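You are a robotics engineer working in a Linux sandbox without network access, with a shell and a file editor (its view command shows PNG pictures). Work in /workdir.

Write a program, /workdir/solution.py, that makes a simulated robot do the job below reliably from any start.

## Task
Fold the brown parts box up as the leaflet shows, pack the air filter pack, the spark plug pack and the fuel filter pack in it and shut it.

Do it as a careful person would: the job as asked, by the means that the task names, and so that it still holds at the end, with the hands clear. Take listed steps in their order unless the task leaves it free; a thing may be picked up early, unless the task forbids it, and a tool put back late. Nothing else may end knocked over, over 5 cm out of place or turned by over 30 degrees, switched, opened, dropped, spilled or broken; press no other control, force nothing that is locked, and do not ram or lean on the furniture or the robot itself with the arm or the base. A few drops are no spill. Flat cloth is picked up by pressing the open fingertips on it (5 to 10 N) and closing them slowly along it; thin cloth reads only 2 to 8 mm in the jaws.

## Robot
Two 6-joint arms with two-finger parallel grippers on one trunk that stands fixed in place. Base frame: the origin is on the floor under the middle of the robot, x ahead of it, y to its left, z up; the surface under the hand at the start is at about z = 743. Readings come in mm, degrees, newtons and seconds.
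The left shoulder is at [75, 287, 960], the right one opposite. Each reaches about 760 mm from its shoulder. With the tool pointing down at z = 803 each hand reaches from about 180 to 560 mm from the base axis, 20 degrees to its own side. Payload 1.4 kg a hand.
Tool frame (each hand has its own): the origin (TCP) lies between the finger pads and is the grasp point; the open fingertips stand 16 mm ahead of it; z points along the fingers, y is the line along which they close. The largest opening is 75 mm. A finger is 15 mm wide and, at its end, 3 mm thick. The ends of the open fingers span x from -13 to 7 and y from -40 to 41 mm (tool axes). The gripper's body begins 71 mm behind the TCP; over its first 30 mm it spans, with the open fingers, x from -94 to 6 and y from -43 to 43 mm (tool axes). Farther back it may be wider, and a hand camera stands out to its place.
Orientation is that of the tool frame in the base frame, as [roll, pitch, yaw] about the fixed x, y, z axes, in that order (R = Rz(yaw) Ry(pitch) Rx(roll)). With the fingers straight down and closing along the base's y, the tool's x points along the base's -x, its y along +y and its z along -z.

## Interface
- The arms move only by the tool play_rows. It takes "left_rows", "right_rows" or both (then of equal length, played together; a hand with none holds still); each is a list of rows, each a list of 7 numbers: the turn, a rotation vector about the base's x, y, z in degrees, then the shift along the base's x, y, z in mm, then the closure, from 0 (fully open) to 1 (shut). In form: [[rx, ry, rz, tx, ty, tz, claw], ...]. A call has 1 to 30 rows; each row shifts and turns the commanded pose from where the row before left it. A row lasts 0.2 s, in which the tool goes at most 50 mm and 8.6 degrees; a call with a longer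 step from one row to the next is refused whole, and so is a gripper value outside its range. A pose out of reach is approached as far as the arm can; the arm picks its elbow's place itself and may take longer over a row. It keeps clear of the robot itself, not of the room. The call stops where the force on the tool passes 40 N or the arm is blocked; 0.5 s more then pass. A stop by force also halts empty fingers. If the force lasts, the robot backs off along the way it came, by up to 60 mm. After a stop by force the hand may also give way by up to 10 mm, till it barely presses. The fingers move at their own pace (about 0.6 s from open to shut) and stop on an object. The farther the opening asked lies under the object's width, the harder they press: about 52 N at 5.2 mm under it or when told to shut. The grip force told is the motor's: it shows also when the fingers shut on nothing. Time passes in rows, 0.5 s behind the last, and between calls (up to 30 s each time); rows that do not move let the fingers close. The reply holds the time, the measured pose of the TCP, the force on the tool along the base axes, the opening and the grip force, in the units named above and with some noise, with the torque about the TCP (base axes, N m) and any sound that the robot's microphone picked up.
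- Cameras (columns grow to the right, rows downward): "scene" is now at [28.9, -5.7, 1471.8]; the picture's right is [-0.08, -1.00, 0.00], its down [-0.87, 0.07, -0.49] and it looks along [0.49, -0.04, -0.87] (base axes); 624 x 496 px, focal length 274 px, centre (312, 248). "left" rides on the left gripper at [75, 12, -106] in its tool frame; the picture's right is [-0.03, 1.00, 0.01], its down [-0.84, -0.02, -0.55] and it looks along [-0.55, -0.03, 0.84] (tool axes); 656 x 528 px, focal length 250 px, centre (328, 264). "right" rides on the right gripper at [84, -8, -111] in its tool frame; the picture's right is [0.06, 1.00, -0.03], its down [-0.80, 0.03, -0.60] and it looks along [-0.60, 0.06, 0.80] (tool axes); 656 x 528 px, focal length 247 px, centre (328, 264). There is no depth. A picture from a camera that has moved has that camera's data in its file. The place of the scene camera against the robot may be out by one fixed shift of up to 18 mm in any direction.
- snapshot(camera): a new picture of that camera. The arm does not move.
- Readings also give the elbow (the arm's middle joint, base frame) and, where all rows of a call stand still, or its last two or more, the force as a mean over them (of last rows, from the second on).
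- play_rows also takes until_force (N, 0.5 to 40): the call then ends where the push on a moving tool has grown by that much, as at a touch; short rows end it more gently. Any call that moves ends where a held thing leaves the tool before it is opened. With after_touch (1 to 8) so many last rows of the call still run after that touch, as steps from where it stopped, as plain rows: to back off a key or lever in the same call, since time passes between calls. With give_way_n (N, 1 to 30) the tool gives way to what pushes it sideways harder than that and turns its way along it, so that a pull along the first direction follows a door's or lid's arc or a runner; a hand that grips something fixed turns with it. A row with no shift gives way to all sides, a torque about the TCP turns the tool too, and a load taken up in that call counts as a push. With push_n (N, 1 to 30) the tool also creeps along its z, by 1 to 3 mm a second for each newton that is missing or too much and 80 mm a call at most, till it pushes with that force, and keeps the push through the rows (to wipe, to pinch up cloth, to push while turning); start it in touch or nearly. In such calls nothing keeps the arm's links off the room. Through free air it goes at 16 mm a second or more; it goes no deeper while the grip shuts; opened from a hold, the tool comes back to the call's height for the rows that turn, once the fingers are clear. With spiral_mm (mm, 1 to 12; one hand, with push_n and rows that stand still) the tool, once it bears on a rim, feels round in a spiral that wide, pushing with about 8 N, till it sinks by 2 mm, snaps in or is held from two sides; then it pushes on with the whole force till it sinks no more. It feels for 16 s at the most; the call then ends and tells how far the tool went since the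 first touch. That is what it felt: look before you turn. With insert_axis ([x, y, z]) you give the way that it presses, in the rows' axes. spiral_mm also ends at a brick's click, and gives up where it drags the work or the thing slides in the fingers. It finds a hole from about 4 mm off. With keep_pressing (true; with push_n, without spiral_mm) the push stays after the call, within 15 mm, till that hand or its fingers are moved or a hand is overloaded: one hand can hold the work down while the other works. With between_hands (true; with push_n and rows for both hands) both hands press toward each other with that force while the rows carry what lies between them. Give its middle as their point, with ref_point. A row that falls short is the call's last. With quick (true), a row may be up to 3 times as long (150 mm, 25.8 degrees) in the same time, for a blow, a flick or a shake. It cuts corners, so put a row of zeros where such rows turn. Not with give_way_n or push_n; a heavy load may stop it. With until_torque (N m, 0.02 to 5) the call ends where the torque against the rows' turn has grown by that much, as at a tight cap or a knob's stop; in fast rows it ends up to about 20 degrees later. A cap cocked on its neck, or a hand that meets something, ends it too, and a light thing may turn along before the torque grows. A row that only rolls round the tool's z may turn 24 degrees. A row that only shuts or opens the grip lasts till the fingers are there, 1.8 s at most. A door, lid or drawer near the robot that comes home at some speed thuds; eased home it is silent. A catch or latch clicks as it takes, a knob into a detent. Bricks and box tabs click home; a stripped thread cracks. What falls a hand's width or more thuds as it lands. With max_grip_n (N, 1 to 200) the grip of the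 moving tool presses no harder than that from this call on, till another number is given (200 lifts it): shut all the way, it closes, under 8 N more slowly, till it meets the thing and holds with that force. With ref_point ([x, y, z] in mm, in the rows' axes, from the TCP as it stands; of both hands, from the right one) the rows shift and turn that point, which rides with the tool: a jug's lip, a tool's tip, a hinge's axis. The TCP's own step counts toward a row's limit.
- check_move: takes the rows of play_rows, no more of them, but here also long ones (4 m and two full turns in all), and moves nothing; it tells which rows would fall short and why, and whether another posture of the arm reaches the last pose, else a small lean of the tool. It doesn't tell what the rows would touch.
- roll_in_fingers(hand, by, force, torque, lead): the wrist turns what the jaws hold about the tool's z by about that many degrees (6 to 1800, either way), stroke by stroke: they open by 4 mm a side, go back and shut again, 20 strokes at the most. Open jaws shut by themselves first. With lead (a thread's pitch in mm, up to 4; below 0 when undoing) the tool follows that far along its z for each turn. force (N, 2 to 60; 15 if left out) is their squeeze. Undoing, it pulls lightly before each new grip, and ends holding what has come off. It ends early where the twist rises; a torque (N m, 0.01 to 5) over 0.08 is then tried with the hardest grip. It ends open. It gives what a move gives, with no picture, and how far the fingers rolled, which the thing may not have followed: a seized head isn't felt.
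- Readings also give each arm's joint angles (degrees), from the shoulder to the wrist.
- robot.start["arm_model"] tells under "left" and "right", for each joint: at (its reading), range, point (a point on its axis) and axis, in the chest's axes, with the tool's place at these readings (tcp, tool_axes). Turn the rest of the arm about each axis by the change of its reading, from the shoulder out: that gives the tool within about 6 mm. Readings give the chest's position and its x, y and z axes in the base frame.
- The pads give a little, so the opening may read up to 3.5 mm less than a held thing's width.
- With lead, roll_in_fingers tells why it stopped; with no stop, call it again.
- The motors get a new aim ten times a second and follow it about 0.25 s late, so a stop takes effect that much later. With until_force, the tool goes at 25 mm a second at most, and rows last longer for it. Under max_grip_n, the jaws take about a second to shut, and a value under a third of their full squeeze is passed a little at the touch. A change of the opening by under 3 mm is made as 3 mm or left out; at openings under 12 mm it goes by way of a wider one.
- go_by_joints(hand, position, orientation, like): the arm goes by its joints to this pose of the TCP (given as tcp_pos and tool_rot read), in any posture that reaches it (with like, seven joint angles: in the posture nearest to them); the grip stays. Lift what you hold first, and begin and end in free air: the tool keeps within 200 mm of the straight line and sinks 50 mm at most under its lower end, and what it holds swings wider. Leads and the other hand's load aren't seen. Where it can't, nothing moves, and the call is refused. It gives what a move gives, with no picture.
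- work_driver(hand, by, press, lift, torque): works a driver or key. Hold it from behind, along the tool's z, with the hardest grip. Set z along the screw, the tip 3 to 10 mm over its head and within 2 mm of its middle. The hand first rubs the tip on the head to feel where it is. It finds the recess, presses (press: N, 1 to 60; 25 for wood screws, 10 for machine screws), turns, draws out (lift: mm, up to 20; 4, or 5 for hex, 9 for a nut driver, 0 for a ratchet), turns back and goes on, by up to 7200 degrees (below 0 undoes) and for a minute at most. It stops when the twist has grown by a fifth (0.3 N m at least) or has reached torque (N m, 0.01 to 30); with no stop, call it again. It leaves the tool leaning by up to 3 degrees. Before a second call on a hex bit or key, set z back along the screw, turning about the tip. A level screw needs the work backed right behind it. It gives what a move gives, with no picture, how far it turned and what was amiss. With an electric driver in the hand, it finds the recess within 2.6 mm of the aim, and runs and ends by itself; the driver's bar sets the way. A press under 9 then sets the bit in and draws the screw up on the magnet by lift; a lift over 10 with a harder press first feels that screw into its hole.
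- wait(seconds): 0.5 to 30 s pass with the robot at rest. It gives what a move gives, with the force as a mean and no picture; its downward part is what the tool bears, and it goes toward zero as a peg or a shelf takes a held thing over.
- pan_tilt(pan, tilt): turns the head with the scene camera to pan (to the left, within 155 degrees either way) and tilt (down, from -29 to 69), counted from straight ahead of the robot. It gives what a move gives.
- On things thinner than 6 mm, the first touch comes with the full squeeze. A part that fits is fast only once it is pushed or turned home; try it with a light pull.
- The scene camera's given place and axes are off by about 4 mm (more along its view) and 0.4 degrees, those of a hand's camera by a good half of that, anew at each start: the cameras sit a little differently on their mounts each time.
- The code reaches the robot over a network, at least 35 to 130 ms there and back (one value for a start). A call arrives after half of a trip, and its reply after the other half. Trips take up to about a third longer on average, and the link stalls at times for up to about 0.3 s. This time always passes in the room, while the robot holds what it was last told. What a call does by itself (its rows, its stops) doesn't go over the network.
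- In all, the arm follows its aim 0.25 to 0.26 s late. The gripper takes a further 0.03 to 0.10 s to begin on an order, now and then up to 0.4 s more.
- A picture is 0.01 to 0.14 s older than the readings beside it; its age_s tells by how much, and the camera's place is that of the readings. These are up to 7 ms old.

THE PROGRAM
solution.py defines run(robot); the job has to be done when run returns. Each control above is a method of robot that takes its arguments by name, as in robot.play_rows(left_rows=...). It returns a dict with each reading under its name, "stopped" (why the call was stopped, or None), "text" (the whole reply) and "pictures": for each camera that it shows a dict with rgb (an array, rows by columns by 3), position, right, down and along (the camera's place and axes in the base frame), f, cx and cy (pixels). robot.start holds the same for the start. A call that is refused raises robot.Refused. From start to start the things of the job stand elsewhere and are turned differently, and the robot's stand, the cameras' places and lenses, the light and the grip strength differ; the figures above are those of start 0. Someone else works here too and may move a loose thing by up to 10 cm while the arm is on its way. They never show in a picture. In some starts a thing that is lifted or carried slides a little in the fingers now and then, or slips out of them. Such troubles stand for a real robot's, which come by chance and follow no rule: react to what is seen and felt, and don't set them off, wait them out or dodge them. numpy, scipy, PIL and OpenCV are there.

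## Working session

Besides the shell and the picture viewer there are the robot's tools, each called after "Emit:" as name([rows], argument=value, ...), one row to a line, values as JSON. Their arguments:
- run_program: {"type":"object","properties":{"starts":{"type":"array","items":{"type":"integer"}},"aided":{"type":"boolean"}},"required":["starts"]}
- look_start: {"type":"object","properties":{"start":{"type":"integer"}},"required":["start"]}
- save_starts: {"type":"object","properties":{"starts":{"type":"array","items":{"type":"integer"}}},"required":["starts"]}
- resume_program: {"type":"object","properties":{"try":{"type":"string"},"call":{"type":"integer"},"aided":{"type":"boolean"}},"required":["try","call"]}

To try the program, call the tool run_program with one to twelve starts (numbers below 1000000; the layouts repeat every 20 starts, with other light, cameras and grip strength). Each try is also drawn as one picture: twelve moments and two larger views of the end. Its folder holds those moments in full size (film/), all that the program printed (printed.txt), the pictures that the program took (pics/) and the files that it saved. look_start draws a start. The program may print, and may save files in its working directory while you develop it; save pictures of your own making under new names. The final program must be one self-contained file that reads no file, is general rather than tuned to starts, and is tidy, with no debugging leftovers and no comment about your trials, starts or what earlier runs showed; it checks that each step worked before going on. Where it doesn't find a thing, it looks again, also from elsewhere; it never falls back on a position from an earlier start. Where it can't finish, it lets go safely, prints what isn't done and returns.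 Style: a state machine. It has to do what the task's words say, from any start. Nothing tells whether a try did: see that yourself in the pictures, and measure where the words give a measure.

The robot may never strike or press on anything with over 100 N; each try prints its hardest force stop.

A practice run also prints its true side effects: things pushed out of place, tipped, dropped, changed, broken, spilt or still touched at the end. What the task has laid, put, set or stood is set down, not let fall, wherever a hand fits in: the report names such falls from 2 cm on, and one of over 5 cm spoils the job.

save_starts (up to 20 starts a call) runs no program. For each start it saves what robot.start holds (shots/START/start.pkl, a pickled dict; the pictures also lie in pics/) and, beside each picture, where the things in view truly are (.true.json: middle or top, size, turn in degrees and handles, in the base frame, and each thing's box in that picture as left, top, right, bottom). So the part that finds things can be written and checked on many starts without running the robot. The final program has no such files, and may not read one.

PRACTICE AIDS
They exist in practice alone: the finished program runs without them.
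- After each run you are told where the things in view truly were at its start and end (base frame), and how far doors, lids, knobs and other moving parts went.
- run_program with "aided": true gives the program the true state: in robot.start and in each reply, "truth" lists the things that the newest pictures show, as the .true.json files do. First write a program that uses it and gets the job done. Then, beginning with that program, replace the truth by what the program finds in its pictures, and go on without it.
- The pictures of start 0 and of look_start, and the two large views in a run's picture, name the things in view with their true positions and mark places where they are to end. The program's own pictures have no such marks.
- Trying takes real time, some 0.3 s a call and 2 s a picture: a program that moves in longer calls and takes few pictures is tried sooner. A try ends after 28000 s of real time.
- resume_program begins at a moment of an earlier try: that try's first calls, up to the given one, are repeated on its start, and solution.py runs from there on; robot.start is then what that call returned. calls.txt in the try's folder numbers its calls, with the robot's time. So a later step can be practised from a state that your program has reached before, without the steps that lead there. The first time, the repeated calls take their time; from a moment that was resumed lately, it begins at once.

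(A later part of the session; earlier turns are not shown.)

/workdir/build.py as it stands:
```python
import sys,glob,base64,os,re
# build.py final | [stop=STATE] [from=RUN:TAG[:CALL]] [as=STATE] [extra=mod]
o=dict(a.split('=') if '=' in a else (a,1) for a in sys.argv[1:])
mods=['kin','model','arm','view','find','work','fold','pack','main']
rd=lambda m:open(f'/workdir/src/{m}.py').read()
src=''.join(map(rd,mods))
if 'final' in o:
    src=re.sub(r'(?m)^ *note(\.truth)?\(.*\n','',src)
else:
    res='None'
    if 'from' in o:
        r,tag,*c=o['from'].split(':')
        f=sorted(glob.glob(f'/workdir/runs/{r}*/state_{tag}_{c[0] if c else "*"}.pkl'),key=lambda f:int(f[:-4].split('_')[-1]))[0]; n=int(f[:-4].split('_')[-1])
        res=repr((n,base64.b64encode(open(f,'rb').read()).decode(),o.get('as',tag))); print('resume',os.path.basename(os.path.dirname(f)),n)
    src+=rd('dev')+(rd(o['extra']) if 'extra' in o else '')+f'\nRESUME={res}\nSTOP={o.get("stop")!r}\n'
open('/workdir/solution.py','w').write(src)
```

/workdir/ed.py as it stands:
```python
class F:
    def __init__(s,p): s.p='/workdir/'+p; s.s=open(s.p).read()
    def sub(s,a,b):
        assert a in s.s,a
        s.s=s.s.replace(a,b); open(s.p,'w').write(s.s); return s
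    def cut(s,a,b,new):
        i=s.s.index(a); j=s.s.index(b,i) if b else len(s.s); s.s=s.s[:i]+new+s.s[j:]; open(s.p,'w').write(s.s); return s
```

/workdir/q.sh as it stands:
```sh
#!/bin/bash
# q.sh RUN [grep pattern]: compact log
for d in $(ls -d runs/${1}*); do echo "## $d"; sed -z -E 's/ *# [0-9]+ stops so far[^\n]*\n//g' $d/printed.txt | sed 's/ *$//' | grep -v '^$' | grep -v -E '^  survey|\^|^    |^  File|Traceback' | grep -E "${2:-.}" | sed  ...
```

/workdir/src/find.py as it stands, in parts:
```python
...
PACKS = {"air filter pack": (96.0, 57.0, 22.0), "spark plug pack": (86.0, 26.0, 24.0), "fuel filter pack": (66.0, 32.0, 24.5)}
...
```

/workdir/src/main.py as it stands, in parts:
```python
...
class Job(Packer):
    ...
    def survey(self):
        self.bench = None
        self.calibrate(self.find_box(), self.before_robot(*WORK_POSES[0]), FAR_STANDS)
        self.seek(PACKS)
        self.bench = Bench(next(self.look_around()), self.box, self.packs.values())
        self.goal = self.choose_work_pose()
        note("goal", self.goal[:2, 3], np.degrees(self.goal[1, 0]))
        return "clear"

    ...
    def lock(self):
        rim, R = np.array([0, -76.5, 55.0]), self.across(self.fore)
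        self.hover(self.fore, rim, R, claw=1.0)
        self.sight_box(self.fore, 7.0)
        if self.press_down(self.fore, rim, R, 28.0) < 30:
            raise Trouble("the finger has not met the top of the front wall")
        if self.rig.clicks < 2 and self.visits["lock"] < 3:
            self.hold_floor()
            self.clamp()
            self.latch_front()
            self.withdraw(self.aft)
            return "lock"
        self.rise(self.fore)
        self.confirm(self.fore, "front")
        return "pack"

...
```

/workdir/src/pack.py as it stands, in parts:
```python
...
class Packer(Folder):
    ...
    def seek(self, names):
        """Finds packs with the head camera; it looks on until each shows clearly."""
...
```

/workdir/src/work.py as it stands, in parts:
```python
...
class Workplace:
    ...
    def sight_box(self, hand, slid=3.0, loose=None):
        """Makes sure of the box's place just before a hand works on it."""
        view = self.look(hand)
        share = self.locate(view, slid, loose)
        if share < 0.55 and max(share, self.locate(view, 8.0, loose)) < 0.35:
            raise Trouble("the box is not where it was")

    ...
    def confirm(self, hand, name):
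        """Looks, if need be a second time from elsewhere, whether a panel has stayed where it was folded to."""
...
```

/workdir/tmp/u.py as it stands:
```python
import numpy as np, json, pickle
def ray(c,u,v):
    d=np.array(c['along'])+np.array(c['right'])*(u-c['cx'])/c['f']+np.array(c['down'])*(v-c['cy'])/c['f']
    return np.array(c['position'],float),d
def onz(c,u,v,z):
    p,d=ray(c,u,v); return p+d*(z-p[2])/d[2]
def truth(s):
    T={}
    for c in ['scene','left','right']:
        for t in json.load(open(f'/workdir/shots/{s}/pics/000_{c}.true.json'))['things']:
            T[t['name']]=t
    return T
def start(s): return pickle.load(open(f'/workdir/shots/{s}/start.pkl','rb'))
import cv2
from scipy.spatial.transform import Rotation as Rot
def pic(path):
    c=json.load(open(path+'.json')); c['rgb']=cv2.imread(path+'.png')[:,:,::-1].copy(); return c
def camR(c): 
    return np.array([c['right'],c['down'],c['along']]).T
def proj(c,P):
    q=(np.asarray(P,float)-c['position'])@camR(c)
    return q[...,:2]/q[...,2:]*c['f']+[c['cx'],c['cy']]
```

```bash
cd /workdir && python3 - <<'E'
from ed import F
F('src/main.py').sub('''        self.sight_box(self.fore, 7.0)
        if self.press_down''','''        self.sight_box(self.fore, 7.0)
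        self.confirm(self.fore, "front")
        if self.press_down''').sub('''            self.seek(PACKS)
            return "clear"
        return state''','''            self.seek(PACKS)
            self.visits["place"] = 0
            return "clear"
        return state''')
E
python3 build.py from=066_start17:pinched as=lock; ls runs/066*; cat src/view.py | sed -n 1,420p
```

```text
resume 066_start17 568
calls.txt
film
film.png
pics
printed.txt
solution.py
state_pinched_568.pkl
views.pkl


# ---- Pictures ----

class View:
    """A picture with its camera; a hand camera's place follows the arm's calibration."""

    def __init__(self, picture, arm=None):
        self.rgb = np.asarray(picture["rgb"])
        self.log = np.log(self.rgb.astype(np.float32) + 6)
        self.f = float(picture["f"])
        self.centre = np.array([picture["cx"], picture["cy"]], float) - 0.5
        u, _, vt = np.linalg.svd(np.array([picture["right"], picture["down"], picture["along"]], float).T)
        self.given = pose(picture["position"], u @ vt)
        self.arm = arm
        self.name = arm.name if arm else "scene"
        self.fix = np.zeros(6)           # the scene camera's error
        self.bench = None
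        self.slope = None
        self.gripper = np.zeros(self.rgb.shape[:2], np.uint8)
        if arm:
            self.state = arm.state()
            self.width = arm.width
            self.bracket = inv(arm.as_read) @ self.given
            for part in gripper_parts(self.width):
                fill(self.gripper, self, apply(self.from_tool(arm.mount), part))
            self.gripper = cv2.dilate(self.gripper, np.ones((9, 9), np.uint8))

    def hide(self, arm):
        """Masks an arm that does not carry this camera."""
        to_camera, mask = inv(self.camera()), np.zeros_like(self.gripper)
        joints = arm.state()[0]
        for part in gripper_parts(arm.width) + [HAND_CAMERA]:
            fill(mask, self, apply(to_camera @ arm.true_pose(), part))
        for a, b in zip(joints[1:5], joints[2:]):
            fill(mask, self, apply(to_camera, np.vstack([a + LINK, b + LINK])))
        self.gripper |= cv2.dilate(mask, np.ones((7, 7), np.uint8))

    def from_tool(self, mount):
        return inv(self.bracket @ small_pose(mount))

    def camera(self, offset=None, mount=None):
        if self.arm is None:
            return self.given @ small_pose(self.fix if mount is None else mount)
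        return self.arm.true_pose(self.state, offset) @ inv(self.from_tool(self.arm.mount if mount is None else mount))

    def pixels(self, Q):
        return Q[..., :2] / np.maximum(Q[..., 2:], 1.0) * self.f + self.centre

    def project(self, P):
        return self.pixels(apply(inv(self.camera()), P))

    def on_plane(self, uv, z):
        C = self.camera()
        uv = np.asarray(uv, float)
        d = np.concatenate([(uv - self.centre) / self.f, np.ones(uv.shape[:-1] + (1,))], -1) @ C[:3, :3].T
        return C[:3, 3] + d * (z - C[2, 3]) / d[..., 2:]

    def off_bench(self, uv):
        """Which pixels look past the bench's edge, where the background is darker than the card."""
        return np.ones(len(uv), bool) if self.bench is None else self.bench.depth(self.on_plane(uv, self.bench.z)) < 6


def small_pose(m):
    return pose(m[:3], rot(m[3:]))


def sample(image, uv, outside=np.nan):
    """Bilinear samples of a float image at pixel places of any shape."""
    flat = np.clip(uv.reshape(-1, 2), -9, 9999).astype(np.float32)
    pad = (-len(flat)) % 512
    grid = np.vstack([flat, np.zeros((pad, 2), np.float32)]).reshape(-1, 512, 2)
    out = cv2.remap(image, grid, None, cv2.INTER_LINEAR, borderMode=cv2.BORDER_CONSTANT, borderValue=(outside,) * 4)
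    return out.reshape((-1,) + image.shape[2:])[:len(flat)].reshape(uv.shape[:-1] + image.shape[2:])


def in_polygon(polygon, P):
    """Which of the points P[..., 2] lie in the polygon."""
    inside = np.zeros(P.shape[:-1], bool)
    for (x0, y0), (x1, y1) in zip(polygon, polygon[1:] + polygon[:1]):
        if y0 != y1:
            inside ^= ((y0 > P[..., 1]) != (y1 > P[..., 1])) & (P[..., 0] < x0 + (x1 - x0) * (P[..., 1] - y0) / (y1 - y0))
    return inside


def edge_samples(step=5.0):
    """Points along all panels' edges in the flat blank, with outward normals and panel numbers."""
    points, normals, owners = [], [], []
    for k, (_, _, _, polygon) in enumerate(PANELS.values()):
        corners = np.array(polygon, float)
        sense = np.sign(cv2.contourArea(corners.astype(np.float32), True))
        for a, b in zip(corners, np.roll(corners, -1, 0)):
            length = np.linalg.norm(b - a)
            d = (b - a) / length
            for t in np.arange(4, length - 3, step):
                points.append([*(a + d * t), 0])
                normals.append([d[1] * sense, -d[0] * sense, 0])
                owners.append(k)
    return np.array(points), np.array(normals), np.array(owners)


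EDGE, EDGE_NORMAL, EDGE_OWNER = edge_samples()
_free = ~np.any([in_polygon(p[3], (EDGE + EDGE_NORMAL * 6)[:, :2]) for p in PANELS.values()], 0)
OUTLINE, OUTWARD = EDGE[_free], EDGE_NORMAL[_free]
TONES = np.array([[1 / 3, 1.5, 0], [1 / 3, -1.5, 0.7], [1 / 3, 0, -0.7]], np.float32)      # lightness, redness, yellowness
BENCH_OVER_CARD = np.array([0.15, 0.4, 0.45], np.float32)     # the bench is lighter than the card, most so in blue


def flat_pose(b):
    return pose(b[:3], rz(b[3]))


def find_blank(view, z, angles):
    """Searches a picture for the panels that lie flat: [x, y, z, yaw] and the share of their outline that shows."""
    cell = 3.0
    xs, ys = np.arange(-100, 1000, cell), np.arange(-750, 750, cell)
    grid = np.stack([*np.meshgrid(xs, ys, indexing="ij"), np.full((len(xs), len(ys)), z)], -1)
    top = sample(cv2.GaussianBlur(view.log, (0, 0), 0.7), view.project(grid))
    light = cv2.GaussianBlur(top @ BENCH_OVER_CARD, (0, 0), 1.0)
    gx, gy = np.gradient(light)
    warm = cv2.erode((top[..., 0] - top[..., 2] > 0.12).astype(np.uint8), np.ones((5, 5), np.uint8))
    size = np.maximum(np.hypot(gx, gy), 0.03)
    gx, gy = np.nan_to_num(gx / size * warm), np.nan_to_num(gy / size * warm)
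    best = (0, None)
    flat = place(stacked_poses(angles), EDGE_OWNER[_free], OUTLINE)[:, 2] < 6
    P, N = OUTLINE[flat][::2], OUTWARD[flat][::2]
    i0, i1, j0, j1 = 100, 250, 130, 370
    for yaw in np.arange(-180, 180, 2.0):
        shifts = np.round(P @ rz(yaw).T / cell).astype(int)
        score = np.zeros((i1 - i0, j1 - j0), np.float32)
        for (di, dj, _), n in zip(shifts, N @ rz(yaw).T):
            a = max(0, -(i0 + di))
            window = (slice(i0 + di + a, i1 + di), slice(j0 + dj, j1 + dj))
            part = np.maximum(gx[window] * n[0] + gy[window] * n[1], 0) ** 2
            score[a:a + len(part)] += part
        i, j = np.unravel_index(score.argmax(), score.shape)
        if score[i, j] > best[0]:
            best = (score[i, j], np.array([xs[i0 + i], ys[j0 + j], z, yaw]))
    return best[1], best[0] / len(P)


def place(poses, owner, P):
    """Flat-blank points carried by their panels."""
    return np.einsum("nij,nj->ni", poses[owner, :3, :3], P) + poses[owner, :3, 3]


def fill(mask, view, corners):
    """Paints a convex body, given by its corners in camera coordinates."""
    near, far = corners[corners[:, 2] < 15], corners[corners[:, 2] >= 15]
    if len(far):
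        cuts = [a + (b - a) * (15 - a[2]) / (b[2] - a[2]) for a in near for b in far]
        uv = view.pixels(np.vstack([far, *cuts]))
        cv2.fillConvexPoly(mask, cv2.convexHull(np.round(np.clip(uv, -3e4, 3e4) * 4).astype(np.int32)), 1, shift=2)


def card_mask(view, poses, panels=range(len(NAMES))):
    """Where the panels, posed in camera coordinates, cover the picture."""
    mask = np.zeros(view.rgb.shape[:2], np.uint8)
    for k in panels:
        fill(mask, view, apply(poses[k], [(x, y, z) for x, y in PANELS[NAMES[k]][3] for z in (-THICK / 2, THICK / 2)]))
    return mask


def silhouette(view, poses):
    """The edge points that stand against the background: panel numbers, blank points, pixels and normals."""
    Q = place(poses, EDGE_OWNER, EDGE)
    uv = view.pixels(Q)
    along = view.pixels(place(poses, EDGE_OWNER, EDGE + np.cross(EDGE_NORMAL, [0, 0, 1]))) - uv
    stretch = np.linalg.norm(along, axis=1)
    n = along[:, ::-1] * [1, -1] / np.maximum(stretch, 1e-9)[:, None]
    n *= np.sign(((view.pixels(place(poses, EDGE_OWNER, EDGE + EDGE_NORMAL)) - uv) * n).sum(1, keepdims=True))
    P = EDGE.copy()
    P[:, 2] = THICK / 2 * np.sign(((view.pixels(place(poses, EDGE_OWNER, EDGE + [0, 0, 1])) - uv) * n).sum(1))
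    uv = view.pixels(place(poses, EDGE_OWNER, P))
    covered = (card_mask(view, poses) | view.gripper).astype(np.float32)
    ok = (Q[:, 2] > 40) & (stretch > 0.1) & (sample(view.gripper.astype(np.float32), uv, 1.0) == 0)
    for d in (2.5, 6.0):
        ok &= sample(covered, uv + n * d, 1.0) < 0.3
    return EDGE_OWNER[ok], P[ok], uv[ok], n[ok]


def match_edges(view, poses, reach):
    """Finds the card's silhouette near its expected place; gives the matches and the number looked for."""
    owner, P, uv, n = silhouette(view, poses)
    if len(P) == 0:
        return (owner, P, uv, n), 0
    along = n[:, ::-1] * [1, -1]
    s = np.arange(-reach - 2, reach + 2.01, 0.5)
    line = uv[:, None] + n[:, None] * s[None, :, None]
    image = cv2.GaussianBlur(view.log, (0, 0), 0.6 if reach < 8 else 1.2)
    colour = sum(sample(image, line + k * along[:, None]) for k in (-1.5, 0, 1.5)) / 3
    light = colour @ BENCH_OVER_CARD
    warm = colour[..., 0] - colour[..., 2]
    step = light[:, 4:] - light[:, :-4]
    step = np.nan_to_num(np.maximum(step, np.minimum(-step, warm[:, :-4] - warm[:, 4:]) * view.off_bench(uv)[:, None])) * (warm[:, :-4] > 0.25)
    i = np.clip(np.argmax(step * (1 - 0.3 * np.abs(s[2:-2]) / reach), 1), 1, step.shape[1] - 2)
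    k = np.arange(len(i))
    a, b, c = step[k, i - 1], step[k, i], step[k, i + 1]
    shift = s[2:-2][i] + 0.5 * np.clip(0.5 * (a - c) / np.minimum(a - 2 * b + c, -1e-6), -1, 1)
    ok = (b > 0.07) & (a > 0) & (c > 0)
    return (owner[ok], P[ok], (uv + n * shift[:, None])[ok], n[ok]), len(P)


def misses(view, poses, matches):
    owner, P, uv, n = matches
    return ((view.pixels(place(poses, owner, P)) - uv) * n).sum(1)


def in_sight(poses, Q):
    """Which points no panel hides; all in camera coordinates."""
    clear = Q[:, 2] > 40
    for T, (_, _, _, polygon) in zip(poses, PANELS.values()):
        eye, P = inv(T)[:3, 3], apply(inv(T), Q)
        through = (P[:, 2] * eye[2] < 0) & (np.abs(P[:, 2]) > 2)
        t = eye[2] / np.where(through, eye[2] - P[:, 2], 1.0)
        clear &= ~(through & in_polygon(polygon, (eye + (P - eye) * t[:, None])[:, :2]))
    return clear


def family(name):
    """A panel's number, with those of the panels that it carries."""
    return [NAMES.index(name)] + [k for child, panel in PANELS.items() if panel[0] == name for k in family(child)]


def edge_evidence(view, poses, panels):
    """How well the visible edges of some panels lie on edges of the picture; below zero if mostly they do not."""
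    if view.slope is None:
        gv, gu = np.gradient(cv2.GaussianBlur(view.log.mean(2), (0, 0), 1.2 if view.arm else 0.7))
        view.slope = np.dstack([gu, gv, view.gripper]).astype(np.float32)
    mine = np.isin(EDGE_OWNER, panels)
    owner, Q = EDGE_OWNER[mine], place(poses, EDGE_OWNER[mine], EDGE[mine])
    uv = view.pixels(Q)
    along = view.pixels(place(poses, owner, EDGE[mine] + np.cross(EDGE_NORMAL[mine], [0, 0, 1]))) - uv
    stretch = np.maximum(np.linalg.norm(along, axis=1), 1e-9)
    n = along[:, ::-1] * [1, -1] / stretch[:, None]
    scale = view.f / np.maximum(Q[:, 2], 40)
    g = sample(view.slope, uv[:, None] + (n * (0.5 + 2.2 * scale)[:, None])[:, None] * np.linspace(-1, 1, 7)[None, :, None])
    size = np.hypot(g[..., 0], g[..., 1]) + 1e-9
    fit = (np.abs((g[..., :2] * n[:, None]).sum(2) / size) ** 12 * np.clip(size / 0.025 - 0.3, 0, 1)).max(1)
    seen = in_sight(poses, Q) & (g[..., 2].sum(1) == 0)
    return float(((fit - 0.55) * np.minimum(stretch / scale, 1))[seen].sum())


def first_hits(poses, rays, panels):
    """For each ray of a camera, the depth at which it meets one of the panels, and that panel's number."""
    depth, label = np.full(len(rays), np.inf), np.full(len(rays), -1)
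    for k in panels:
        eye, way = inv(poses[k])[:3, 3], rays @ poses[k][:3, :3]
        for face in (-THICK / 2, THICK / 2):
            t = (face - eye[2]) / (way[:, 2] + 1e-12)
            hit = (t > 0) & (t < depth) & in_polygon(PANELS[NAMES[k]][3], (eye + way * t[:, None])[:, :2])
            depth[hit], label[hit] = t[hit], k
    return depth, label


def region_costs(view, box, choices):
    """For each choice of fold angles, how badly it parts the picture into faces of even colour."""
    to_camera = inv(view.camera()) @ box
    shapes = [stacked_poses(angles) for angles in choices]
    moving = np.nonzero(np.ptp(shapes, axis=0).reshape(len(NAMES), -1).max(1) > 1e-6)[0]
    step = 4 if view.arm else 1
    window = np.zeros_like(view.gripper)
    for shape in shapes:
        window |= card_mask(view, to_camera @ shape, moving)
    window = cv2.dilate(window, np.ones((6 * step + 3,) * 2, np.uint8)) > view.gripper
    rows, cols = (step * i for i in np.nonzero(window[::step, ::step]))
    rays = np.c_[(np.c_[cols, rows] - view.centre) / view.f, np.ones(len(rows))]
    colour = cv2.blur(view.log, (step, step))[rows, cols] @ TONES
    surely_card = np.min([card_mask(view, to_camera @ shape) for shape in shapes], 0) > view.gripper
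    card = np.median(view.log[surely_card], 0) @ TONES
    still_depth, still_label = first_hits(to_camera @ shapes[0], rays, set(range(len(NAMES))) - set(moving))
    foreign = np.minimum((((colour - card)[:, 1:] / 0.16) ** 2).sum(1) + (np.maximum(colour[:, 0] - card[0] - 0.25, 0) / 0.2) ** 2, 1)
    costs = []
    for shape in shapes:
        depth, label = first_hits(to_camera @ shape, rays, moving)
        label = np.where(depth < still_depth, label, still_label)
        normals = shape[:, :3, 2]
        face = np.r_[np.argmax(np.abs(normals @ normals.T) > 0.99, 1), -1][label]
        cost = np.where(face < 0, 1 - foreign, foreign).sum()
        for k in set(face) - {-1}:
            tone = colour[face == k, 0]
            cost += (np.minimum(((tone - np.median(tone)) / 0.3) ** 2, 1) - 0.15).sum()
        costs.append(cost)
    return np.array(costs) / max(len(rays), 1)


FINGER = np.array([[7, 0, 17], [7, 4, 17], [-2, 0, 17], [-2, 4, 17], [8, 0, -72], [8, 26, -72], [-60, 0, -72], [-60, 26, -72]], float)
HAND_CAMERA = np.array([[x, y, z] for x in (0, 110) for y in (-30, 30) for z in (-92, -145)], float)
LINK = np.array([[x, y, z] for x in (-36, 36) for y in (-36, 36) for z in (-36, 36)], float)


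def gripper_parts(width):
    """Corner points of the convex pieces of a hand, in its tool frame."""
    body = np.array([[x, y, z] for x in (-94, 8) for y in (-50, 50) for z in (-68, -101)], float)
    wrist = np.array([[x, y, z] for x in (-76, -12) for y in (-32, 32) for z in (-101, -215)], float)
    return [(FINGER + [0, width / 2, 0]) * [1, s, 1] for s in (-1, 1)] + [body, wrist]


def find_fingertips(view):
    """Tool points and pixels of those fingertips that stand out against their background."""
    T = view.from_tool(view.arm.mount)
    red = view.rgb[..., 0].astype(np.float32)
    out = []
    for s in (-1, 1) if view.width > 20 else (0,):
        point = np.array([5.1, s * (view.width / 2 + 1.8), 16.0])
        u, v = view.pixels(apply(T, point)).astype(int)
        window = red[v - 16:v + 22, u - 16:u + 17]
        light, dark = np.median(window[:5]), np.percentile(window[-6:], 12)
        if light < 1.6 * dark or window[:5].min() < 0.7 * light:
            continue
        fine = cv2.resize(window, None, fx=4, fy=4, interpolation=cv2.INTER_CUBIC) < (light + dark) / 2
        labels = cv2.connectedComponents(fine.astype(np.uint8))[1]
        rows, cols = np.nonzero(labels == np.bincount(labels[-8:][labels[-8:] > 0]).argmax())
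        top = rows.min()
        if top > 20:
            out.append((point, np.array([(cols[rows < top + 8].mean() + 0.5) / 4 + u - 16.5, top / 4 + v - 16.5])))
    return out


def gauss_newton(residuals, x, prior, sigma, scale, rounds=4):
    """Robust fit with a Gaussian prior; gives the parameters and the residuals."""
    x = x.copy()
    for k in range(rounds):
        e = residuals(x)
        if k % 2 == 0:
            J = np.array([(residuals(x + d) - e) / 0.02 for d in np.eye(len(x)) * 0.02]).T
        w = 1 / (1 + (e / scale) ** 2) / 1.8 ** 2
        H = J.T @ (J * w[:, None]) + np.diag(1 / sigma ** 2)
        x -= np.linalg.solve(H, J.T @ (w * e) + (x - prior) / sigma ** 2)
    return x, residuals(x)


OFFSET_SIGMA = np.array([0.7, 0.7, 0.9, 2.5, 2.5, 2.5])       # joint offsets of a start
WANDER_SIGMA = np.array([0.1, 0.1, 0.1, 0.25, 0.25, 0.25])    # and their change with posture
MOUNT_SIGMA = np.array([1.8, 1.8, 2.5, 0.25, 0.25, 0.25])
SCENE_SIGMA = np.array([8, 8, 9, 0.4, 0.4, 0.4])
FLAT = stacked_poses({})


def wrist_turn(view, B):
    """Wrist offsets that bring an uncalibrated hand camera near enough for matching the flat blank."""
    light = cv2.GaussianBlur(view.log @ BENCH_OVER_CARD, (0, 0), 2.5)
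    gv, gu = np.gradient(light)
    warm = cv2.erode((view.log[..., 0] - view.log[..., 2] > 0.1).astype(np.uint8), np.ones((9, 9), np.uint8))
    slope = (np.dstack([gu, gv]) * (warm / np.maximum(np.hypot(gu, gv), 0.015))[..., None]).astype(np.float32)
    P, N = apply(B, OUTLINE[::2]), OUTWARD[::2] @ B[:3, :3].T

    def score(offset):
        T = inv(view.camera(offset))
        uv = view.pixels(apply(T, P))
        n = view.pixels(apply(T, P + N)) - uv
        n /= np.maximum(np.linalg.norm(n, axis=1, keepdims=True), 1e-9)
        return (np.maximum((sample(slope, uv, 0.0) * n).sum(1), 0) ** 3).sum()

    steps = np.arange(-7, 7.1, 1.0)
    turns = np.stack(np.meshgrid(steps, steps, steps[::2]), -1).reshape(-1, 3)
    return max((view.arm.offset + np.r_[0, 0, 0, turn] for turn in turns), key=score)


def lock_on(view, T, reaches):
    """Matches the flat blank to one picture, with its pose T before the camera left free."""
    x = np.zeros(6)
    sigma = np.array([15, 15, 15, 4, 4, 4.0])
    for reach in reaches:
        view.matches, sought = match_edges(view, small_pose(x) @ T @ FLAT, reach)
        x, e = gauss_newton(lambda x: misses(view, small_pose(x) @ T @ FLAT, view.matches), x, 0, sigma, max(0.6, reach / 5))
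    return (np.abs(e) < 1.2).sum() / max(sought, 40)


class Survey:
    """Fits the flat blank's place and all cameras' errors to pictures taken of it."""

    def __init__(self, arms, place, scene):
        self.arms, self.place, self.scene = arms, np.array(place, float), scene
        self.shots = []

    def add(self, view):
        """Takes the picture in if the blank's outline is found in it."""
        view.fix = self.scene
        B = flat_pose(self.place)
        first = view.arm and not any(v.name == view.name for v in self.shots)
        share = lock_on(view, inv(view.camera(wrist_turn(view, B) if first else None)) @ B, (20, 14, 8, 4, 3) if view.arm else (5, 3, 3))
        note("survey", view.name, round(share, 2))
        if share > 0.5:
            view.tips = find_fingertips(view) if view.arm else []
            view.wander = np.zeros(6)
            self.shots.append(view)
            self.fit()
        return share > 0.5

    def fit(self):
        arms = list(self.arms.values())
        x = np.r_[np.ravel([[a.base_offset, a.mount] for a in arms]), self.scene, self.place, np.ravel([v.wander for v in self.shots])]
        prior = np.zeros(len(x))
        prior[30:34] = self.place
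        sigma = np.r_[np.tile(np.r_[OFFSET_SIGMA, MOUNT_SIGMA], 2), SCENE_SIGMA, 30, 30, 15, 8, np.tile(WANDER_SIGMA, len(self.shots))]
        memo = {}

        def errors(x, i, view):
            k = 12 * HANDS.index(view.name) if view.arm else 18
            offset, mount = x[k:k + 6] + x[34 + 6 * i:40 + 6 * i], x[k + 6:k + 12]
            key = (i, np.r_[offset, mount, x[30:34]].tobytes())
            if key not in memo:
                tips = [view.pixels(apply(view.from_tool(mount), p)) - at for p, at in view.tips] * 12
                memo[key] = np.concatenate([misses(view, inv(view.camera(offset, mount)) @ flat_pose(x[30:34]) @ FLAT, view.matches), *tips])
            return memo[key]

        for scale in (6.0, 2.0, 0.6):
            x, _ = gauss_newton(lambda x: np.concatenate([errors(x, i, v) for i, v in enumerate(self.shots)]), x, prior, sigma, scale, 2)
        for k, a in enumerate(arms):
            a.base_offset, a.mount = x[12 * k:12 * k + 6], x[12 * k + 6:12 * k + 12]
            a.offset = a.base_offset.copy()
        self.scene, self.place = x[24:30], x[30:34]
        for i, view in enumerate(self.shots):
            view.wander = x[34 + 6 * i:40 + 6 * i]
```

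Emit:
resume_program(try="066_start17", call=568, aided=true)

```text
start 17: the program ran to its end; ended at 1211 s after 357 calls; force stops 1, the hardest at 68 N; side effects: none; picture: runs/067_start17/film.png
truly, at the start (base frame, mm): brown parts box middle [505.0, 17.0, 745.0], turned 53.0 degrees; air filter pack middle [387.0, -386.0, 754.0], turned 50.0 degrees; brown parts box inside top [504.0, 18.0, 747.0], turned 53.0 degrees; spark plug pack middle [574.0, -274.0, 756.0], turned 158.0 degrees; fuel filter pack middle [582.0, 317.0, 755.0], turned 85.0 degrees; brown parts box left lid wing middle [266.0, 57.0, 745.0], turned to 0.0 degrees (shut 90.0, open 0.0); brown parts box lid middle [336.0, 144.0, 745.0], turned to -0.0 degrees (shut 90.0, open 0.0); brown parts box lid flap middle [258.0, 204.0, 745.0], turned to -0.0 degrees (shut 90.0, open 0.0); brown parts box left back ear middle [345.0, -16.0, 745.0], turned to 0.0 degrees (shut 90.0, open 0.0); brown parts box left side middle [431.0, -81.0, 745.0], turned to 0.0 degrees (shut 90.0, open 0.0); brown parts box back wall middle [418.0, 82.0, 745.0], turned to -0.0 degrees (shut 90.0, open 0.0); brown parts box right lid wing middle [401.0, 236.0, 745.0], turned to 0.0 degrees (shut 90.0, open 0.0); brown parts box left front ear middle [517.0, -146.0, 745.0], turned to -0.0 degrees (shut 90.0, open 0.0); brown parts box right back ear middle [493.0, 180.0, 745.0], turned to 0.0 degrees (shut 90.0, open 0.0); brown parts box front wall middle [591.0, -48.0, 745.0], turned to -0.0 degrees (shut 90.0, open 0.0); brown parts box right side middle [579.0, 116.0, 745.0], turned to -0.0 degrees (shut 90.0, open 0.0)
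truly, at the end (base frame, mm): brown parts box middle [412.0, -87.0, 745.0], turned 3.0 degrees; air filter pack middle [408.0, -81.0, 757.0], turned 94.0 degrees; brown parts box inside top [412.0, -85.0, 747.0], turned 3.0 degrees; spark plug pack middle [355.0, -88.0, 759.0], turned -87.0 degrees; brown parts box left front ear middle [350.0, -169.0, 772.0], turned to 89.6 degrees (shut 90.0, open 0.0); brown parts box wall top middle [417.0, -165.0, 799.0], turned to 83.4 degrees (shut 90.0, open 0.0); brown parts box front wall middle [417.0, -169.0, 772.0], turned to 89.5 degrees (shut 90.0, open 0.0); brown parts box inner wall middle [417.0, -161.0, 773.0], turned to 95.8 degrees (shut 90.0, open 0.0); brown parts box lid flap middle [416.0, -157.0, 769.0], turned to 85.2 degrees (shut 90.0, open 0.0); brown parts box left side middle [316.0, -92.0, 772.0], turned to 89.7 degrees (shut 90.0, open 0.0); brown parts box left lid wing middle [325.0, -87.0, 775.0], turned to 102.1 degrees (shut 90.0, open 0.0); brown parts box lid middle [412.0, -80.0, 795.0], turned to 94.6 degrees (shut 90.0, open 0.0); brown parts box left back ear middle [341.0, -12.0, 772.0], turned to 89.5 degrees (shut 90.0, open 0.0)
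truly, parts that move: brown parts box left lid wing turns from 90 (shut) to 0 (open) degrees: 0 at the start, 0 to 172 on the way, 102.1 at the end; brown parts box lid turns from 90 (shut) to 0 (open) degrees: -0 at the start, -0.9 to 94.6 on the way, 94.6 at the end; brown parts box lid flap turns from 90 (shut) to 0 (open) degrees: -0 at the start, -0 to 122.5 on the way, 85.2 at the end; brown parts box left back ear turns from 90 (shut) to 0 (open) degrees: 0 at the start, 0 to 90 on the way, 89.5 at the end; brown parts box left side turns from 90 (shut) to 0 (open) degrees: 0 at the start, 0 to 89.7 on the way, 89.7 at the end; brown parts box back wall turns from 90 (shut) to 0 (open) degrees: -0 at the start, -0.1 to 90.5 on the way, 87.8 at the end; brown parts box right lid wing turns from 90 (shut) to 0 (open) degrees: 0 at the start, 0 to 172 on the way, 89.6 at the end; brown parts box left front ear turns from 90 (shut) to 0 (open) degrees: -0 at the start, -0 to 101 on the way, 89.6 at the end
```

```bash
cd /workdir && W=150 ./q.sh 067 | head -120
```

```text
## runs/067_start17
== lock call 568 t 732.0
 locate right 0.94 160 [0.9 0.5 -0.1] {}
 locate right 0.95 160 [0 0.1 -0 ] {}
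 judge right {'front': 90}
 press [-3.4 -63.9 47.1]
T press_down:right n575 408 -81 745 4 0 d [0 -10 2] rim=73 bear-=88 bear+=83 inner=106 front=90 side+=88 side-=89 fear+=90 fear-=90
T air f [387.0, -386.0, 754.0] 50.0 0 [99.0, 59.0, 21.0]
T spark [462.0, -411.0, 756.0] -135.0 0 [88.0, 27.0, 25.0]
 hold left [-4.7 6.4 -7 ] [-2.3 2.7 25.9]
 locate right 0.88 108 [-0.2 -0.8 -0.1] {}
 wall 8.6
 latch 0 8.6 [1.2 -77.2 22.9] 0
 latch -6 8.9 [0.6 -76.7 23 ] 0
 # 588 heard: click, click
 latch -12 10.9 [0.6 -76.8 22.8] 2
 # 589 stopped in row 3 (right hand): the force on the tool passed its limit at 68 N (the readings are from after the stop); 
T latch_front n591 409 -81 745 4 0 d [-1 -11 2] rim=78 inner=100
 # 593 left hand out of reach, approached as far as the arm can: row 2 (row 2: the arm would meet the other arm; short by 5.0 mm and 0.0 degrees)
 # 594 left hand out of reach, approached as far as the arm can: row 2 (row 2: the arm would meet the other arm; short by 22.0 mm and 0.0 degrees)
T end n596 409 -82 745 4 0 d [-1 -10 2]
T fuel [382.0, 383.0, 755.0] 1.0 0 [63.0, 31.0, 23.0]
== lock call 596 t 778.0
 locate right 0.98 163 [0.6 0.3 0.1] {}
 locate right 0.99 163 [0.1 0.1 0 ] {}
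 judge right {'front': 90}
 press [-4.3 -74.7 48 ]
T press_down:right n603 409 -82 745 4 0 d [-0 -9 2] rim=85 inner=94
 locate right 0.98 173 [0.5 0.1 0.1] {}
 judge right {'front': 90}
T end n606 409 -82 745 4 0 d [0 -9 2]
== pack call 606 t 789.8
 seek air [381.3 -393.5] [95.7 56.7 22 ] 1.2 4
 sight air [375.6 -399.8] [8.5 1 ] [95 56.8 22 ] 0.4
 pick right (0, 0, 0)
 width 57.8 56.768897808414614
 lack 2.0 57.8
 sight air [407 -86] [21.6 0.3] [96.1 57.5 22 ] 0.4
 seek spark [458.5 -421.2] [85.5 25.9 23.9] 2.1 4
 sight spark [450.6 -425.6] [9.1 1.5] [84.2 25.8 23.9] 0.6
 pick right (0, 0, 0)
 width 26.1 25.842629183306553
 lack 4.7 26.1
 sight spark [352 -89.7] [23.3 0 ] [85.5 26 24 ] 0.4
 seek fuel [393.4 374.5] [65.7 31.8 24.4] 2.1 7
 sight fuel [387.4 372.9] [6.2 2.3] [61.9 31.3 23.8] 1.3
 pick left (180, 30, 0)
 width 30.4 31.260819507779
 lack 5.9 30.0
 sight fuel [464.5 -98.4] [25.8 30 ] [64.4 31.6 24.2] 0.6
T end n669 409 -82 745 4 0 d [0 -9 2]
T air f [405.0, -77.0, 757.0] 95.0 0 [99.0, 59.0, 21.0]
T spark [352.0, -85.0, 759.0] -86.0 0 [88.0, 27.0, 25.0]
T fuel [463.0, -81.0, 758.0] -86.0 0 [63.0, 31.0, 23.0]
== wings call 669 t 881.0
 locate left 0.75 179 [1.9 -1.2 -0.1] {}
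 pry 61.1 49.2 45 [2.8 -1.4 -2.7]
T n679 409 -81 745 4 0 d [2 -11 2] wing+=43
T pry:wing+ n683 409 -82 745 4 0 d [2 -10 2] wing+=19
 locate left 0.76 132 [0.8 0.2 0.1] {}
 pry 63.7 55.1 46 [-2.1 -0.8 0.9]
T n691 409 -82 745 4 0 d [3 -10 2] wing-=48
T pry:wing- n695 409 -82 745 4 0 d [3 -10 2] wing-=20
 locate left 0.9 151 [-0.4 -1.9 -0.2] {}
 pry 63.0 51.2 48 [0.9 6.3 3 ]
T n703 410 -80 745 4 0 d [2 -14 2] flap=45
T pry:flap n707 410 -81 745 4 0 d [2 -13 2] flap=20
 hold right [-6.7 -4.4 -10.1] [-3.8 -3 26 ]
 locate left 0.86 251 [-1.2 -1.1 0 ] {'wing+': -4.0}
 12/2/-3 22/2/-3 29/3/-3 36/4/-3 47/5/-4 66/5/-5 85/4/-5 92/3/-5 104/4/-5 117/4/-4 125/4/-4 140/5/-3 153/5/-2 166/5/-1 175/5/-2
T n731 410 -81 745 4 0 d [1 -14 2] wing+=172
T fold_lid_panel:wing+ n735 410 -81 745 4 0 d [1 -14 2] wing+=90
 hold right [-3.8 -1.6 -7 ] [-0.6 0.3 25 ]
 locate left 0.79 242 [1.9 0.4 -0.4] {'wing-': -3.0}
 17/2/-4 26/2/-1 32/2/2 38/3/2 43/4/2 57/5/1 80/5/1 89/4/0 104/4/0 119/4/0 134/4/1 149/4/0 165/3/-0 173/3/-0 173/3/-0 173/4/-0 173/5/-0 173/5/-0 173/6
T n770 410 -81 745 4 0 d [2 -14 2] wing-=172
T fold_lid_panel:wing- n774 410 -81 745 4 0 d [2 -14 2] wing-=103
 hold right [-4.7 -1.5 -8 ] [-1 -1.1 25.2]
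 locate left 0.42 192 [1 -2.9 -0.7] {'flap': -2.0}
 locate left 0.65 191 [-0.6 1.1 -0.1] {'flap': -15.0}
 21/2/-5 31/2/-4 40/2/-3 51/3/-3 63/3/-3 69/3/-2 82/4/-2 100/4/-2 117/3/-2 123/3/-2
T n794 410 -81 745 4 0 d [2 -12 2] flap=122
T fold_lid_panel:flap n798 410 -81 745 4 0 d [2 -12 2] flap=62
T end n799 410 -81 745 4 0 d [2 -12 2]
== wings call 799 t 1050.5
T end n802 410 -81 745 4 0 d [2 -12 2]
== back call 802 t 1056.2
 locate right 0.9 163 [-1 1.4 0.2] {}
 wall 8.9
 flap 2.6
 flap 2.6
T n811 410 -81 745 4 0 d [1 -11 2] bear+=85 lid=13 flap=49
 7/0/2 11/0/1 15/0/2 18/0/3 21/0/3 24/0/3 27/0/4 31/0/3 34/0/2 37/0/1 41/0/1 44/0/-0 48/0/0 51/0/-0 54/0/-1 57/0/-2 61/0/-2 65/0/-1 69/0/-1 74/0/-2 78
 14/2/5 21/1/2 26/1/3
T n844 410 -81 745 4 0 d [1 -11 2] back=90 bear+=87 lid=26 flap=62
T raise_back n846 410 -81 745 4 0 d [1 -11 2] back=52 lid=10
 locate right 0.68 150 [-2.4 1.9 0.2] {}
 judge right {'back': 40}
T end n849 410 -81 745 4 0 d [-2 -9 2]
== shut call 849 t 1114.2
T n852 411 -83 745 4 0 d [-3 -7 2] back=90 bear-=90 bear+=90 lid=55
 lag [-3.9 12.6 0.4]
T n865 411 -78 745 3 0 d [-3 -12 2] back=85 lid=72 flap=109
T air f [407.0, -73.0, 757.0] 94.0 0 [99.0, 59.0, 21.0]
T spark [354.0, -80.0, 759.0] -87.0 0 [88.0, 27.0, 25.0]
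T fuel [465.0, -77.0, 758.0] -86.0 0 [63.0, 31.0, 23.0]
 lag [-3.4 -0.7 -5.2]
T n870 411 -78 745 3 0 d [-3 -12 2] lid=80
T n873 412 -87 745 3 0 d [-4 -3 2] flap=93
T air f [408.0, -81.0, 757.0] 94.0 0 [99.0, 59.0, 21.0]
T spark [355.0, -88.0, 759.0] -87.0 0 [88.0, 27.0, 25.0]
T fuel [467.0, -85.0, 758.0] -86.0 0 [63.0, 31.0, 23.0]
T swing_lid n876 412 -87 745 3 0 d [-4 -3 2]
 judge scene {'back': 88, 'lid': 80}
 locate scene 0.62 455 [5.5 -6.6 -0.4] {}
T end n882 412 -87 745 3 0 d [2 -10 2]
== press call 882 t 1154.7
 locate right 0.86 244 [-2.8 0.7 -1 ] {'lid': -2.0}
 locate right 0.84 238 [-0.4 -0.9 -0.4] {'lid': 0.0, 'back': -0.0}
T inspect n887 412 -87 745 3 0 d [-1 -10 2]
```

View /workdir/runs/067_start17/film.png

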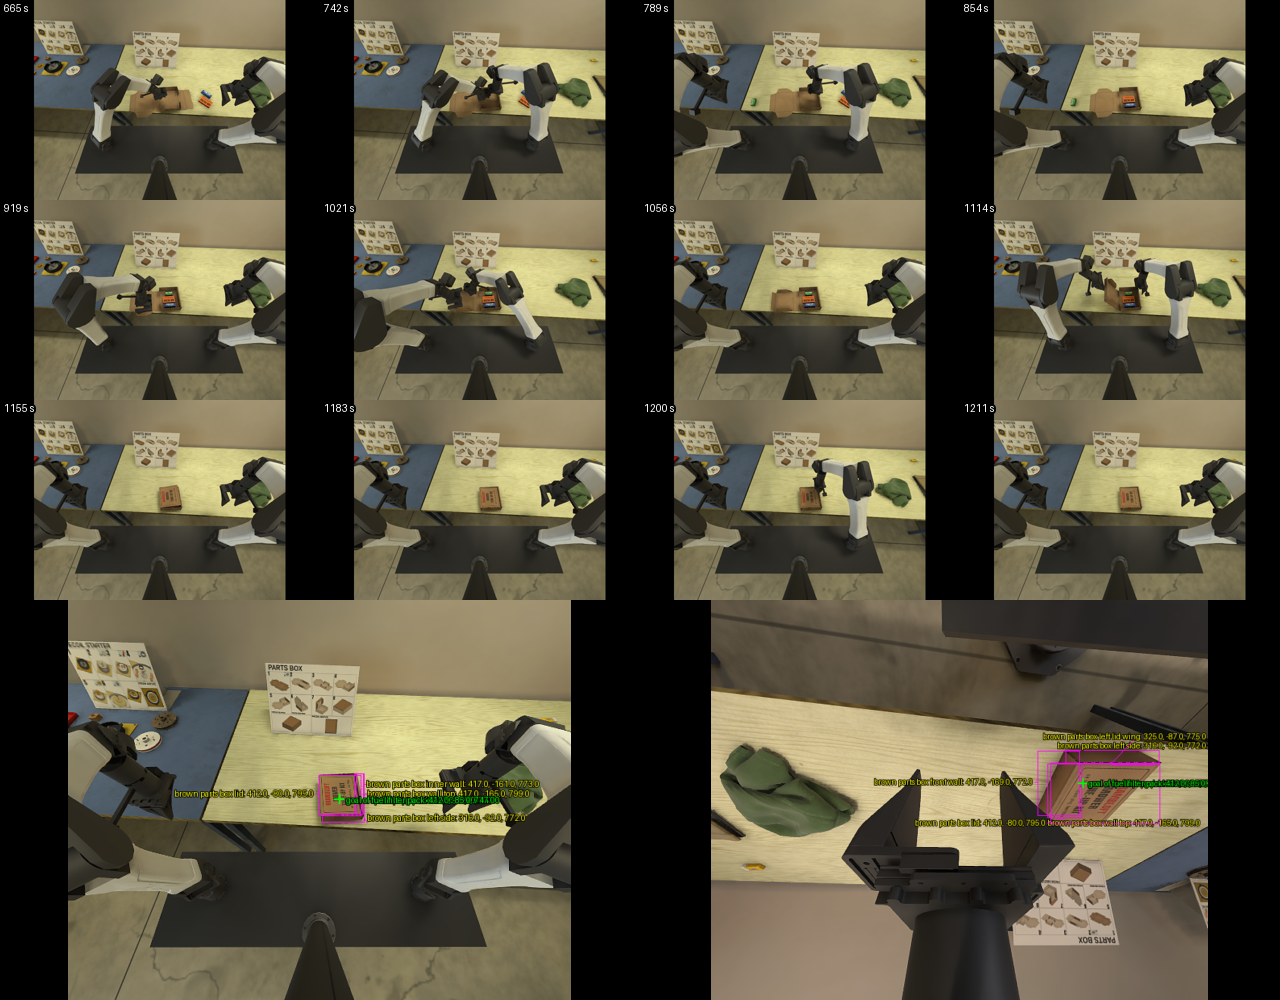

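```bash
cd /workdir && W=150 ./q.sh 067 | tail -12; grep -n "# 589" -A3 runs/067_start17/printed.txt | cut -c1-300; sed -n '1,3p' runs/067_start17/calls.txt | cut -c1-300; grep -E "^ *(58[0-9]|59[0-4])\b" runs/067_start17/calls.txt | cut -c1-260; ls runs/067_start17/pics | head -20; cat tmp/mos.py
```

```text
 locate scene 0.64 457 [4.8 4.9 0.7] {}
== press call 905 t 1184.4
 locate right 0.93 227 [-3.5 -4.5 -0.8] {'lid': 0.0}
 locate right 0.93 226 [-0 -0.1 0 ] {'lid': 0.0, 'back': 0.0}
T inspect n910 412 -87 745 3 0 d [-1 -9 2]
 press [0.4 -59.6 47.5]
T press_down:right n916 412 -87 745 3 0 d [-1 -9 2]
 locate right 0.79 222 [-3.8 0.1 -1 ] {'lid': 0.0}
 locate right 0.88 229 [1.5 0.4 0.8] {'lid': 0.0, 'back': 0.0}
T inspect n922 412 -87 745 3 0 d [-3 -8 2]
T end n925 412 -87 745 3 0 d [-3 -8 2]
FINAL done back=88 rim=83 bear-=90 bear+=90 inner=96 front=90 side+=90 side-=90 fear+=90 fear-=90 lid=95 wing+=90 wing-=102 flap=85
16:   # 589 stopped in row 3 (right hand): the force on the tool passed its limit at 68 N (the readings are from after the stop); the commanded pose is now the measured one
17-T latch_front n591 409 -81 745 4 0 d [ -1. -11.   2.] rim=78 inner=100
18-   # 593 left hand out of reach, approached as far as the arm can: row 2 (row 2: the arm would meet the other arm; short by 5.0 mm and 0.0 degrees)
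19-   # 594 left hand out of reach, approached as far as the arm can: row 2 (row 2: the arm would meet the other arm; short by 22.0 mm and 0.0 degrees)
1 2.6 s play_rows
2 3.6 s pan_tilt
3 3.7 s snapshot
580 751.1 s play_rows
581 753.5 s play_rows
582 756.0 s play_rows
583 757.2 s play_rows
584 757.2 s snapshot
585 761.3 s play_rows
586 763.0 s play_rows
587 764.8 s play_rows
588 766.5 s play_rows
589 767.6 s play_rows
590 769.3 s play_rows
591 769.4 s snapshot
592 771.7 s play_rows
593 772.7 s play_rows
594 773.6 s play_rows
621_scene.json
621_scene.png
624_right.json
624_right.png
625_right.json
625_right.png
628_scene.json
628_scene.png
637_right.json
637_right.png
644_scene.json
644_scene.png
649_scene.json
649_scene.png
652_right.json
652_right.png
653_right.json
653_right.png
656_scene.json
656_scene.png
import sys,glob,cv2,numpy as np
# mos.py run cols scale sel...   sel: index into sorted pics (python slice or int); hand pics are turned upright
fs=sorted(glob.glob(glob.glob(f'/workdir/runs/{sys.argv[1]}*')[0]+'/pics/*.png'))
cols=int(sys.argv[2]); sc=float(sys.argv[3]); sel=[]
for a in sys.argv[4:]:
    if a in('left','right','scene'): fs=[f for f in fs if a in f]; continue
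    sel+= fs[slice(*[int(x) if x else None for x in a.split(':')])] if ':' in a else [fs[int(a)]]
ims=[]
for f in sel:
    m=cv2.imread(f)
    if 'scene' in f: m=cv2.resize(m[130:380,157:467],(656,528),interpolation=cv2.INTER_CUBIC)
    else: m=m[::-1,::-1].copy()
    m=cv2.convertScaleAbs(m,alpha=min(2,235/np.percentile(m,97)))
    m=cv2.resize(m,None,fx=sc,fy=sc,interpolation=cv2.INTER_AREA); cv2.putText(m,f.split('/')[-1][:-4],(3,14),0,.5,(0,255,255),1); ims.append(m)
while len(ims)%cols: ims.append(ims[0]*0)
cv2.imwrite('/workdir/tmp/a.png',np.vstack([np.hstack(ims[i:i+cols]) for i in range(0,len(ims),cols)]))
```

```bash
cd /workdir && W=150 ./q.sh 067 | sed -n '116,140p'; ls runs/067_start17/pics | grep png | tr '\n' ' '; cat tmp/lib.py | head -50
```

```text
T end n882 412 -87 745 3 0 d [2 -10 2]
== press call 882 t 1154.7
 locate right 0.86 244 [-2.8 0.7 -1 ] {'lid': -2.0}
 locate right 0.84 238 [-0.4 -0.9 -0.4] {'lid': 0.0, 'back': -0.0}
T inspect n887 412 -87 745 3 0 d [-1 -10 2]
 press [1.7 -60 48.4]
T press_down:right n893 412 -87 745 3 0 d [-1 -10 2] back=88 lid=94 flap=86
 locate right 0.92 247 [-1.8 1.1 0.1] {'lid': -0.0}
 locate right 0.94 238 [0.6 -0.4 0.4] {'lid': 0.0, 'back': 0.0}
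T inspect n899 412 -87 745 3 0 d [-2 -9 2]
!! Trouble press 899 the lid does not stay down
T clear n903 412 -87 745 3 0 d [-2 -9 2]
 judge scene {'back': 88, 'lid': 90}
 locate scene 0.64 457 [4.8 4.9 0.7] {}
== press call 905 t 1184.4
 locate right 0.93 227 [-3.5 -4.5 -0.8] {'lid': 0.0}
 locate right 0.93 226 [-0 -0.1 0 ] {'lid': 0.0, 'back': 0.0}
T inspect n910 412 -87 745 3 0 d [-1 -9 2]
 press [0.4 -59.6 47.5]
T press_down:right n916 412 -87 745 3 0 d [-1 -9 2]
 locate right 0.79 222 [-3.8 0.1 -1 ] {'lid': 0.0}
 locate right 0.88 229 [1.5 0.4 0.8] {'lid': 0.0, 'back': 0.0}
T inspect n922 412 -87 745 3 0 d [-3 -8 2]
T end n925 412 -87 745 3 0 d [-3 -8 2]
FINAL done back=88 rim=83 bear-=90 bear+=90 inner=96 front=90 side+=90 side-=90 fear+=90 fear-=90 lid=95 wing+=90 wing-=102 flap=85
621_scene.png 624_right.png 625_right.png 628_scene.png 637_right.png 644_scene.png 649_scene.png 652_right.png 653_right.png 656_scene.png 658_right.png 659_scene.png 662_scene.png 665_right.png 679_right.png 683_scene.png 686_right.png 700_right.png 704_scene.png 707_left.png 721_left.png 722_scene.png 727_left.png 732_left.png 736_scene.png 739_left.png 744_left.png 748_scene.png 751_left.png 756_left.png 760_scene.png 767_left.png 784_left.png 788_scene.png 796_left.png 823_left.png 827_scene.png 835_left.png 847_left.png 851_scene.png 852_scene.png 855_scene.png 858_right.png 864_right.png 897_right.png 900_scene.png 902_right.png 903_scene.png 906_right.png 919_right.png 924_right.png 927_right.png 930_scene.png 935_scene.png 936_scene.png 940_right.png 941_scene.png 947_scene.png 952_right.png 953_scene.png 957_scene.png 959_scene.png 963_right.png 964_scene.png 970_scene.png 975_right.png 976_scene.png 979_scene.png import sys; sys.path.insert(0,'/workdir/tmp')
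from u import *
for _n in ('kin','model','arm','view','find'): exec(compile(open(f'/workdir/src/{_n}.py').read(),_n,'exec'))
np.set_printoptions(suppress=True,linewidth=200,precision=2)
import glob
def note(*a,**k): pass
def views(run):
    d=glob.glob(f'/workdir/runs/{run}*')[0]; V=pickle.load(open(d+'/views.pkl','rb')); fs=sorted(glob.glob(d+'/pics/*.png'),key=lambda f:int(f.split('/')[-1].split('_')[0])); fs=fs[-len(V):]
    st=start(7); arms={h:Arm(h,st) for h in HANDS}
    for r,f in zip(V,fs):
        assert r['cam'] in f
        v=View.__new__(View); v.rgb=cv2.imread(f)[...,::-1].copy(); v.log=np.log(v.rgb.astype(np.float32)+6); v.f=r['f']; v.centre=r['centre']; v.arm=arms.get(r['cam']); v.name=r['cam']
        v.camera=lambda *a,C=r['C']:C; v.gripper=cv2.imdecode(r['gripper'],0); v.slope=v.bench=None; v.r=r
        for h,(T,w,q) in r['hands'].items():
            if h!=v.name: a=arms[h]; a.width=w; a.q_read=q; a.as_read=T; v.hide(a)
        yield v
def align(v,box,angles):
    x=np.zeros(6); S=stacked_poses(angles); T=inv(v.camera())@box
    f=lambda x:T@small_pose(x)@S
    for reach in (10,5,3) if v.arm else (4,3,3):
        m,n=match_edges(v,f(x),reach); x,e=gauss_newton(lambda x:misses(v,f(x),m),x,0,np.array([3,3,1.5,.3,.3,1]),max(.6,reach/5))
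    return box@small_pose(x),x,(abs(e)<1.2).sum()/max(n,40)
def overlay(v,box,angles,size=(400,320)):
    P=inv(v.camera())@box@stacked_poses(angles); Q=place(P,EDGE_OWNER,EDGE); uv=v.pixels(Q[in_sight(P,Q)]); m=v.rgb[...,::-1]
    if v.arm is None: c=v.project(apply(box,[0,60,0])).astype(int); o=c-[110,88]; k=size[0]/220; m=m[o[1]:o[1]+176,o[0]:o[0]+220]
    else: o=0; k=size[0]/656
    m=cv2.resize(m,size,interpolation=cv2.INTER_CUBIC); m=cv2.convertScaleAbs(m,alpha=min(2,235/np.percentile(m,97)))
    for p in (uv-o+.5)*k-.5:
        if 0<=p[0]<size[0]-1 and 0<=p[1]<size[1]-1: m[int(round(p[1])),int(round(p[0]))]=(255,255,0)
    return m if v.arm is None else m[::-1,::-1]
def sheet(ims,cols=3):
    ims=list(ims)
    while len(ims)%cols: ims.append(ims[0]*0)
    cv2.imwrite('/workdir/tmp/a.png',np.vstack([np.hstack(ims[i:i+cols]) for i in range(0,len(ims),cols)]))
```

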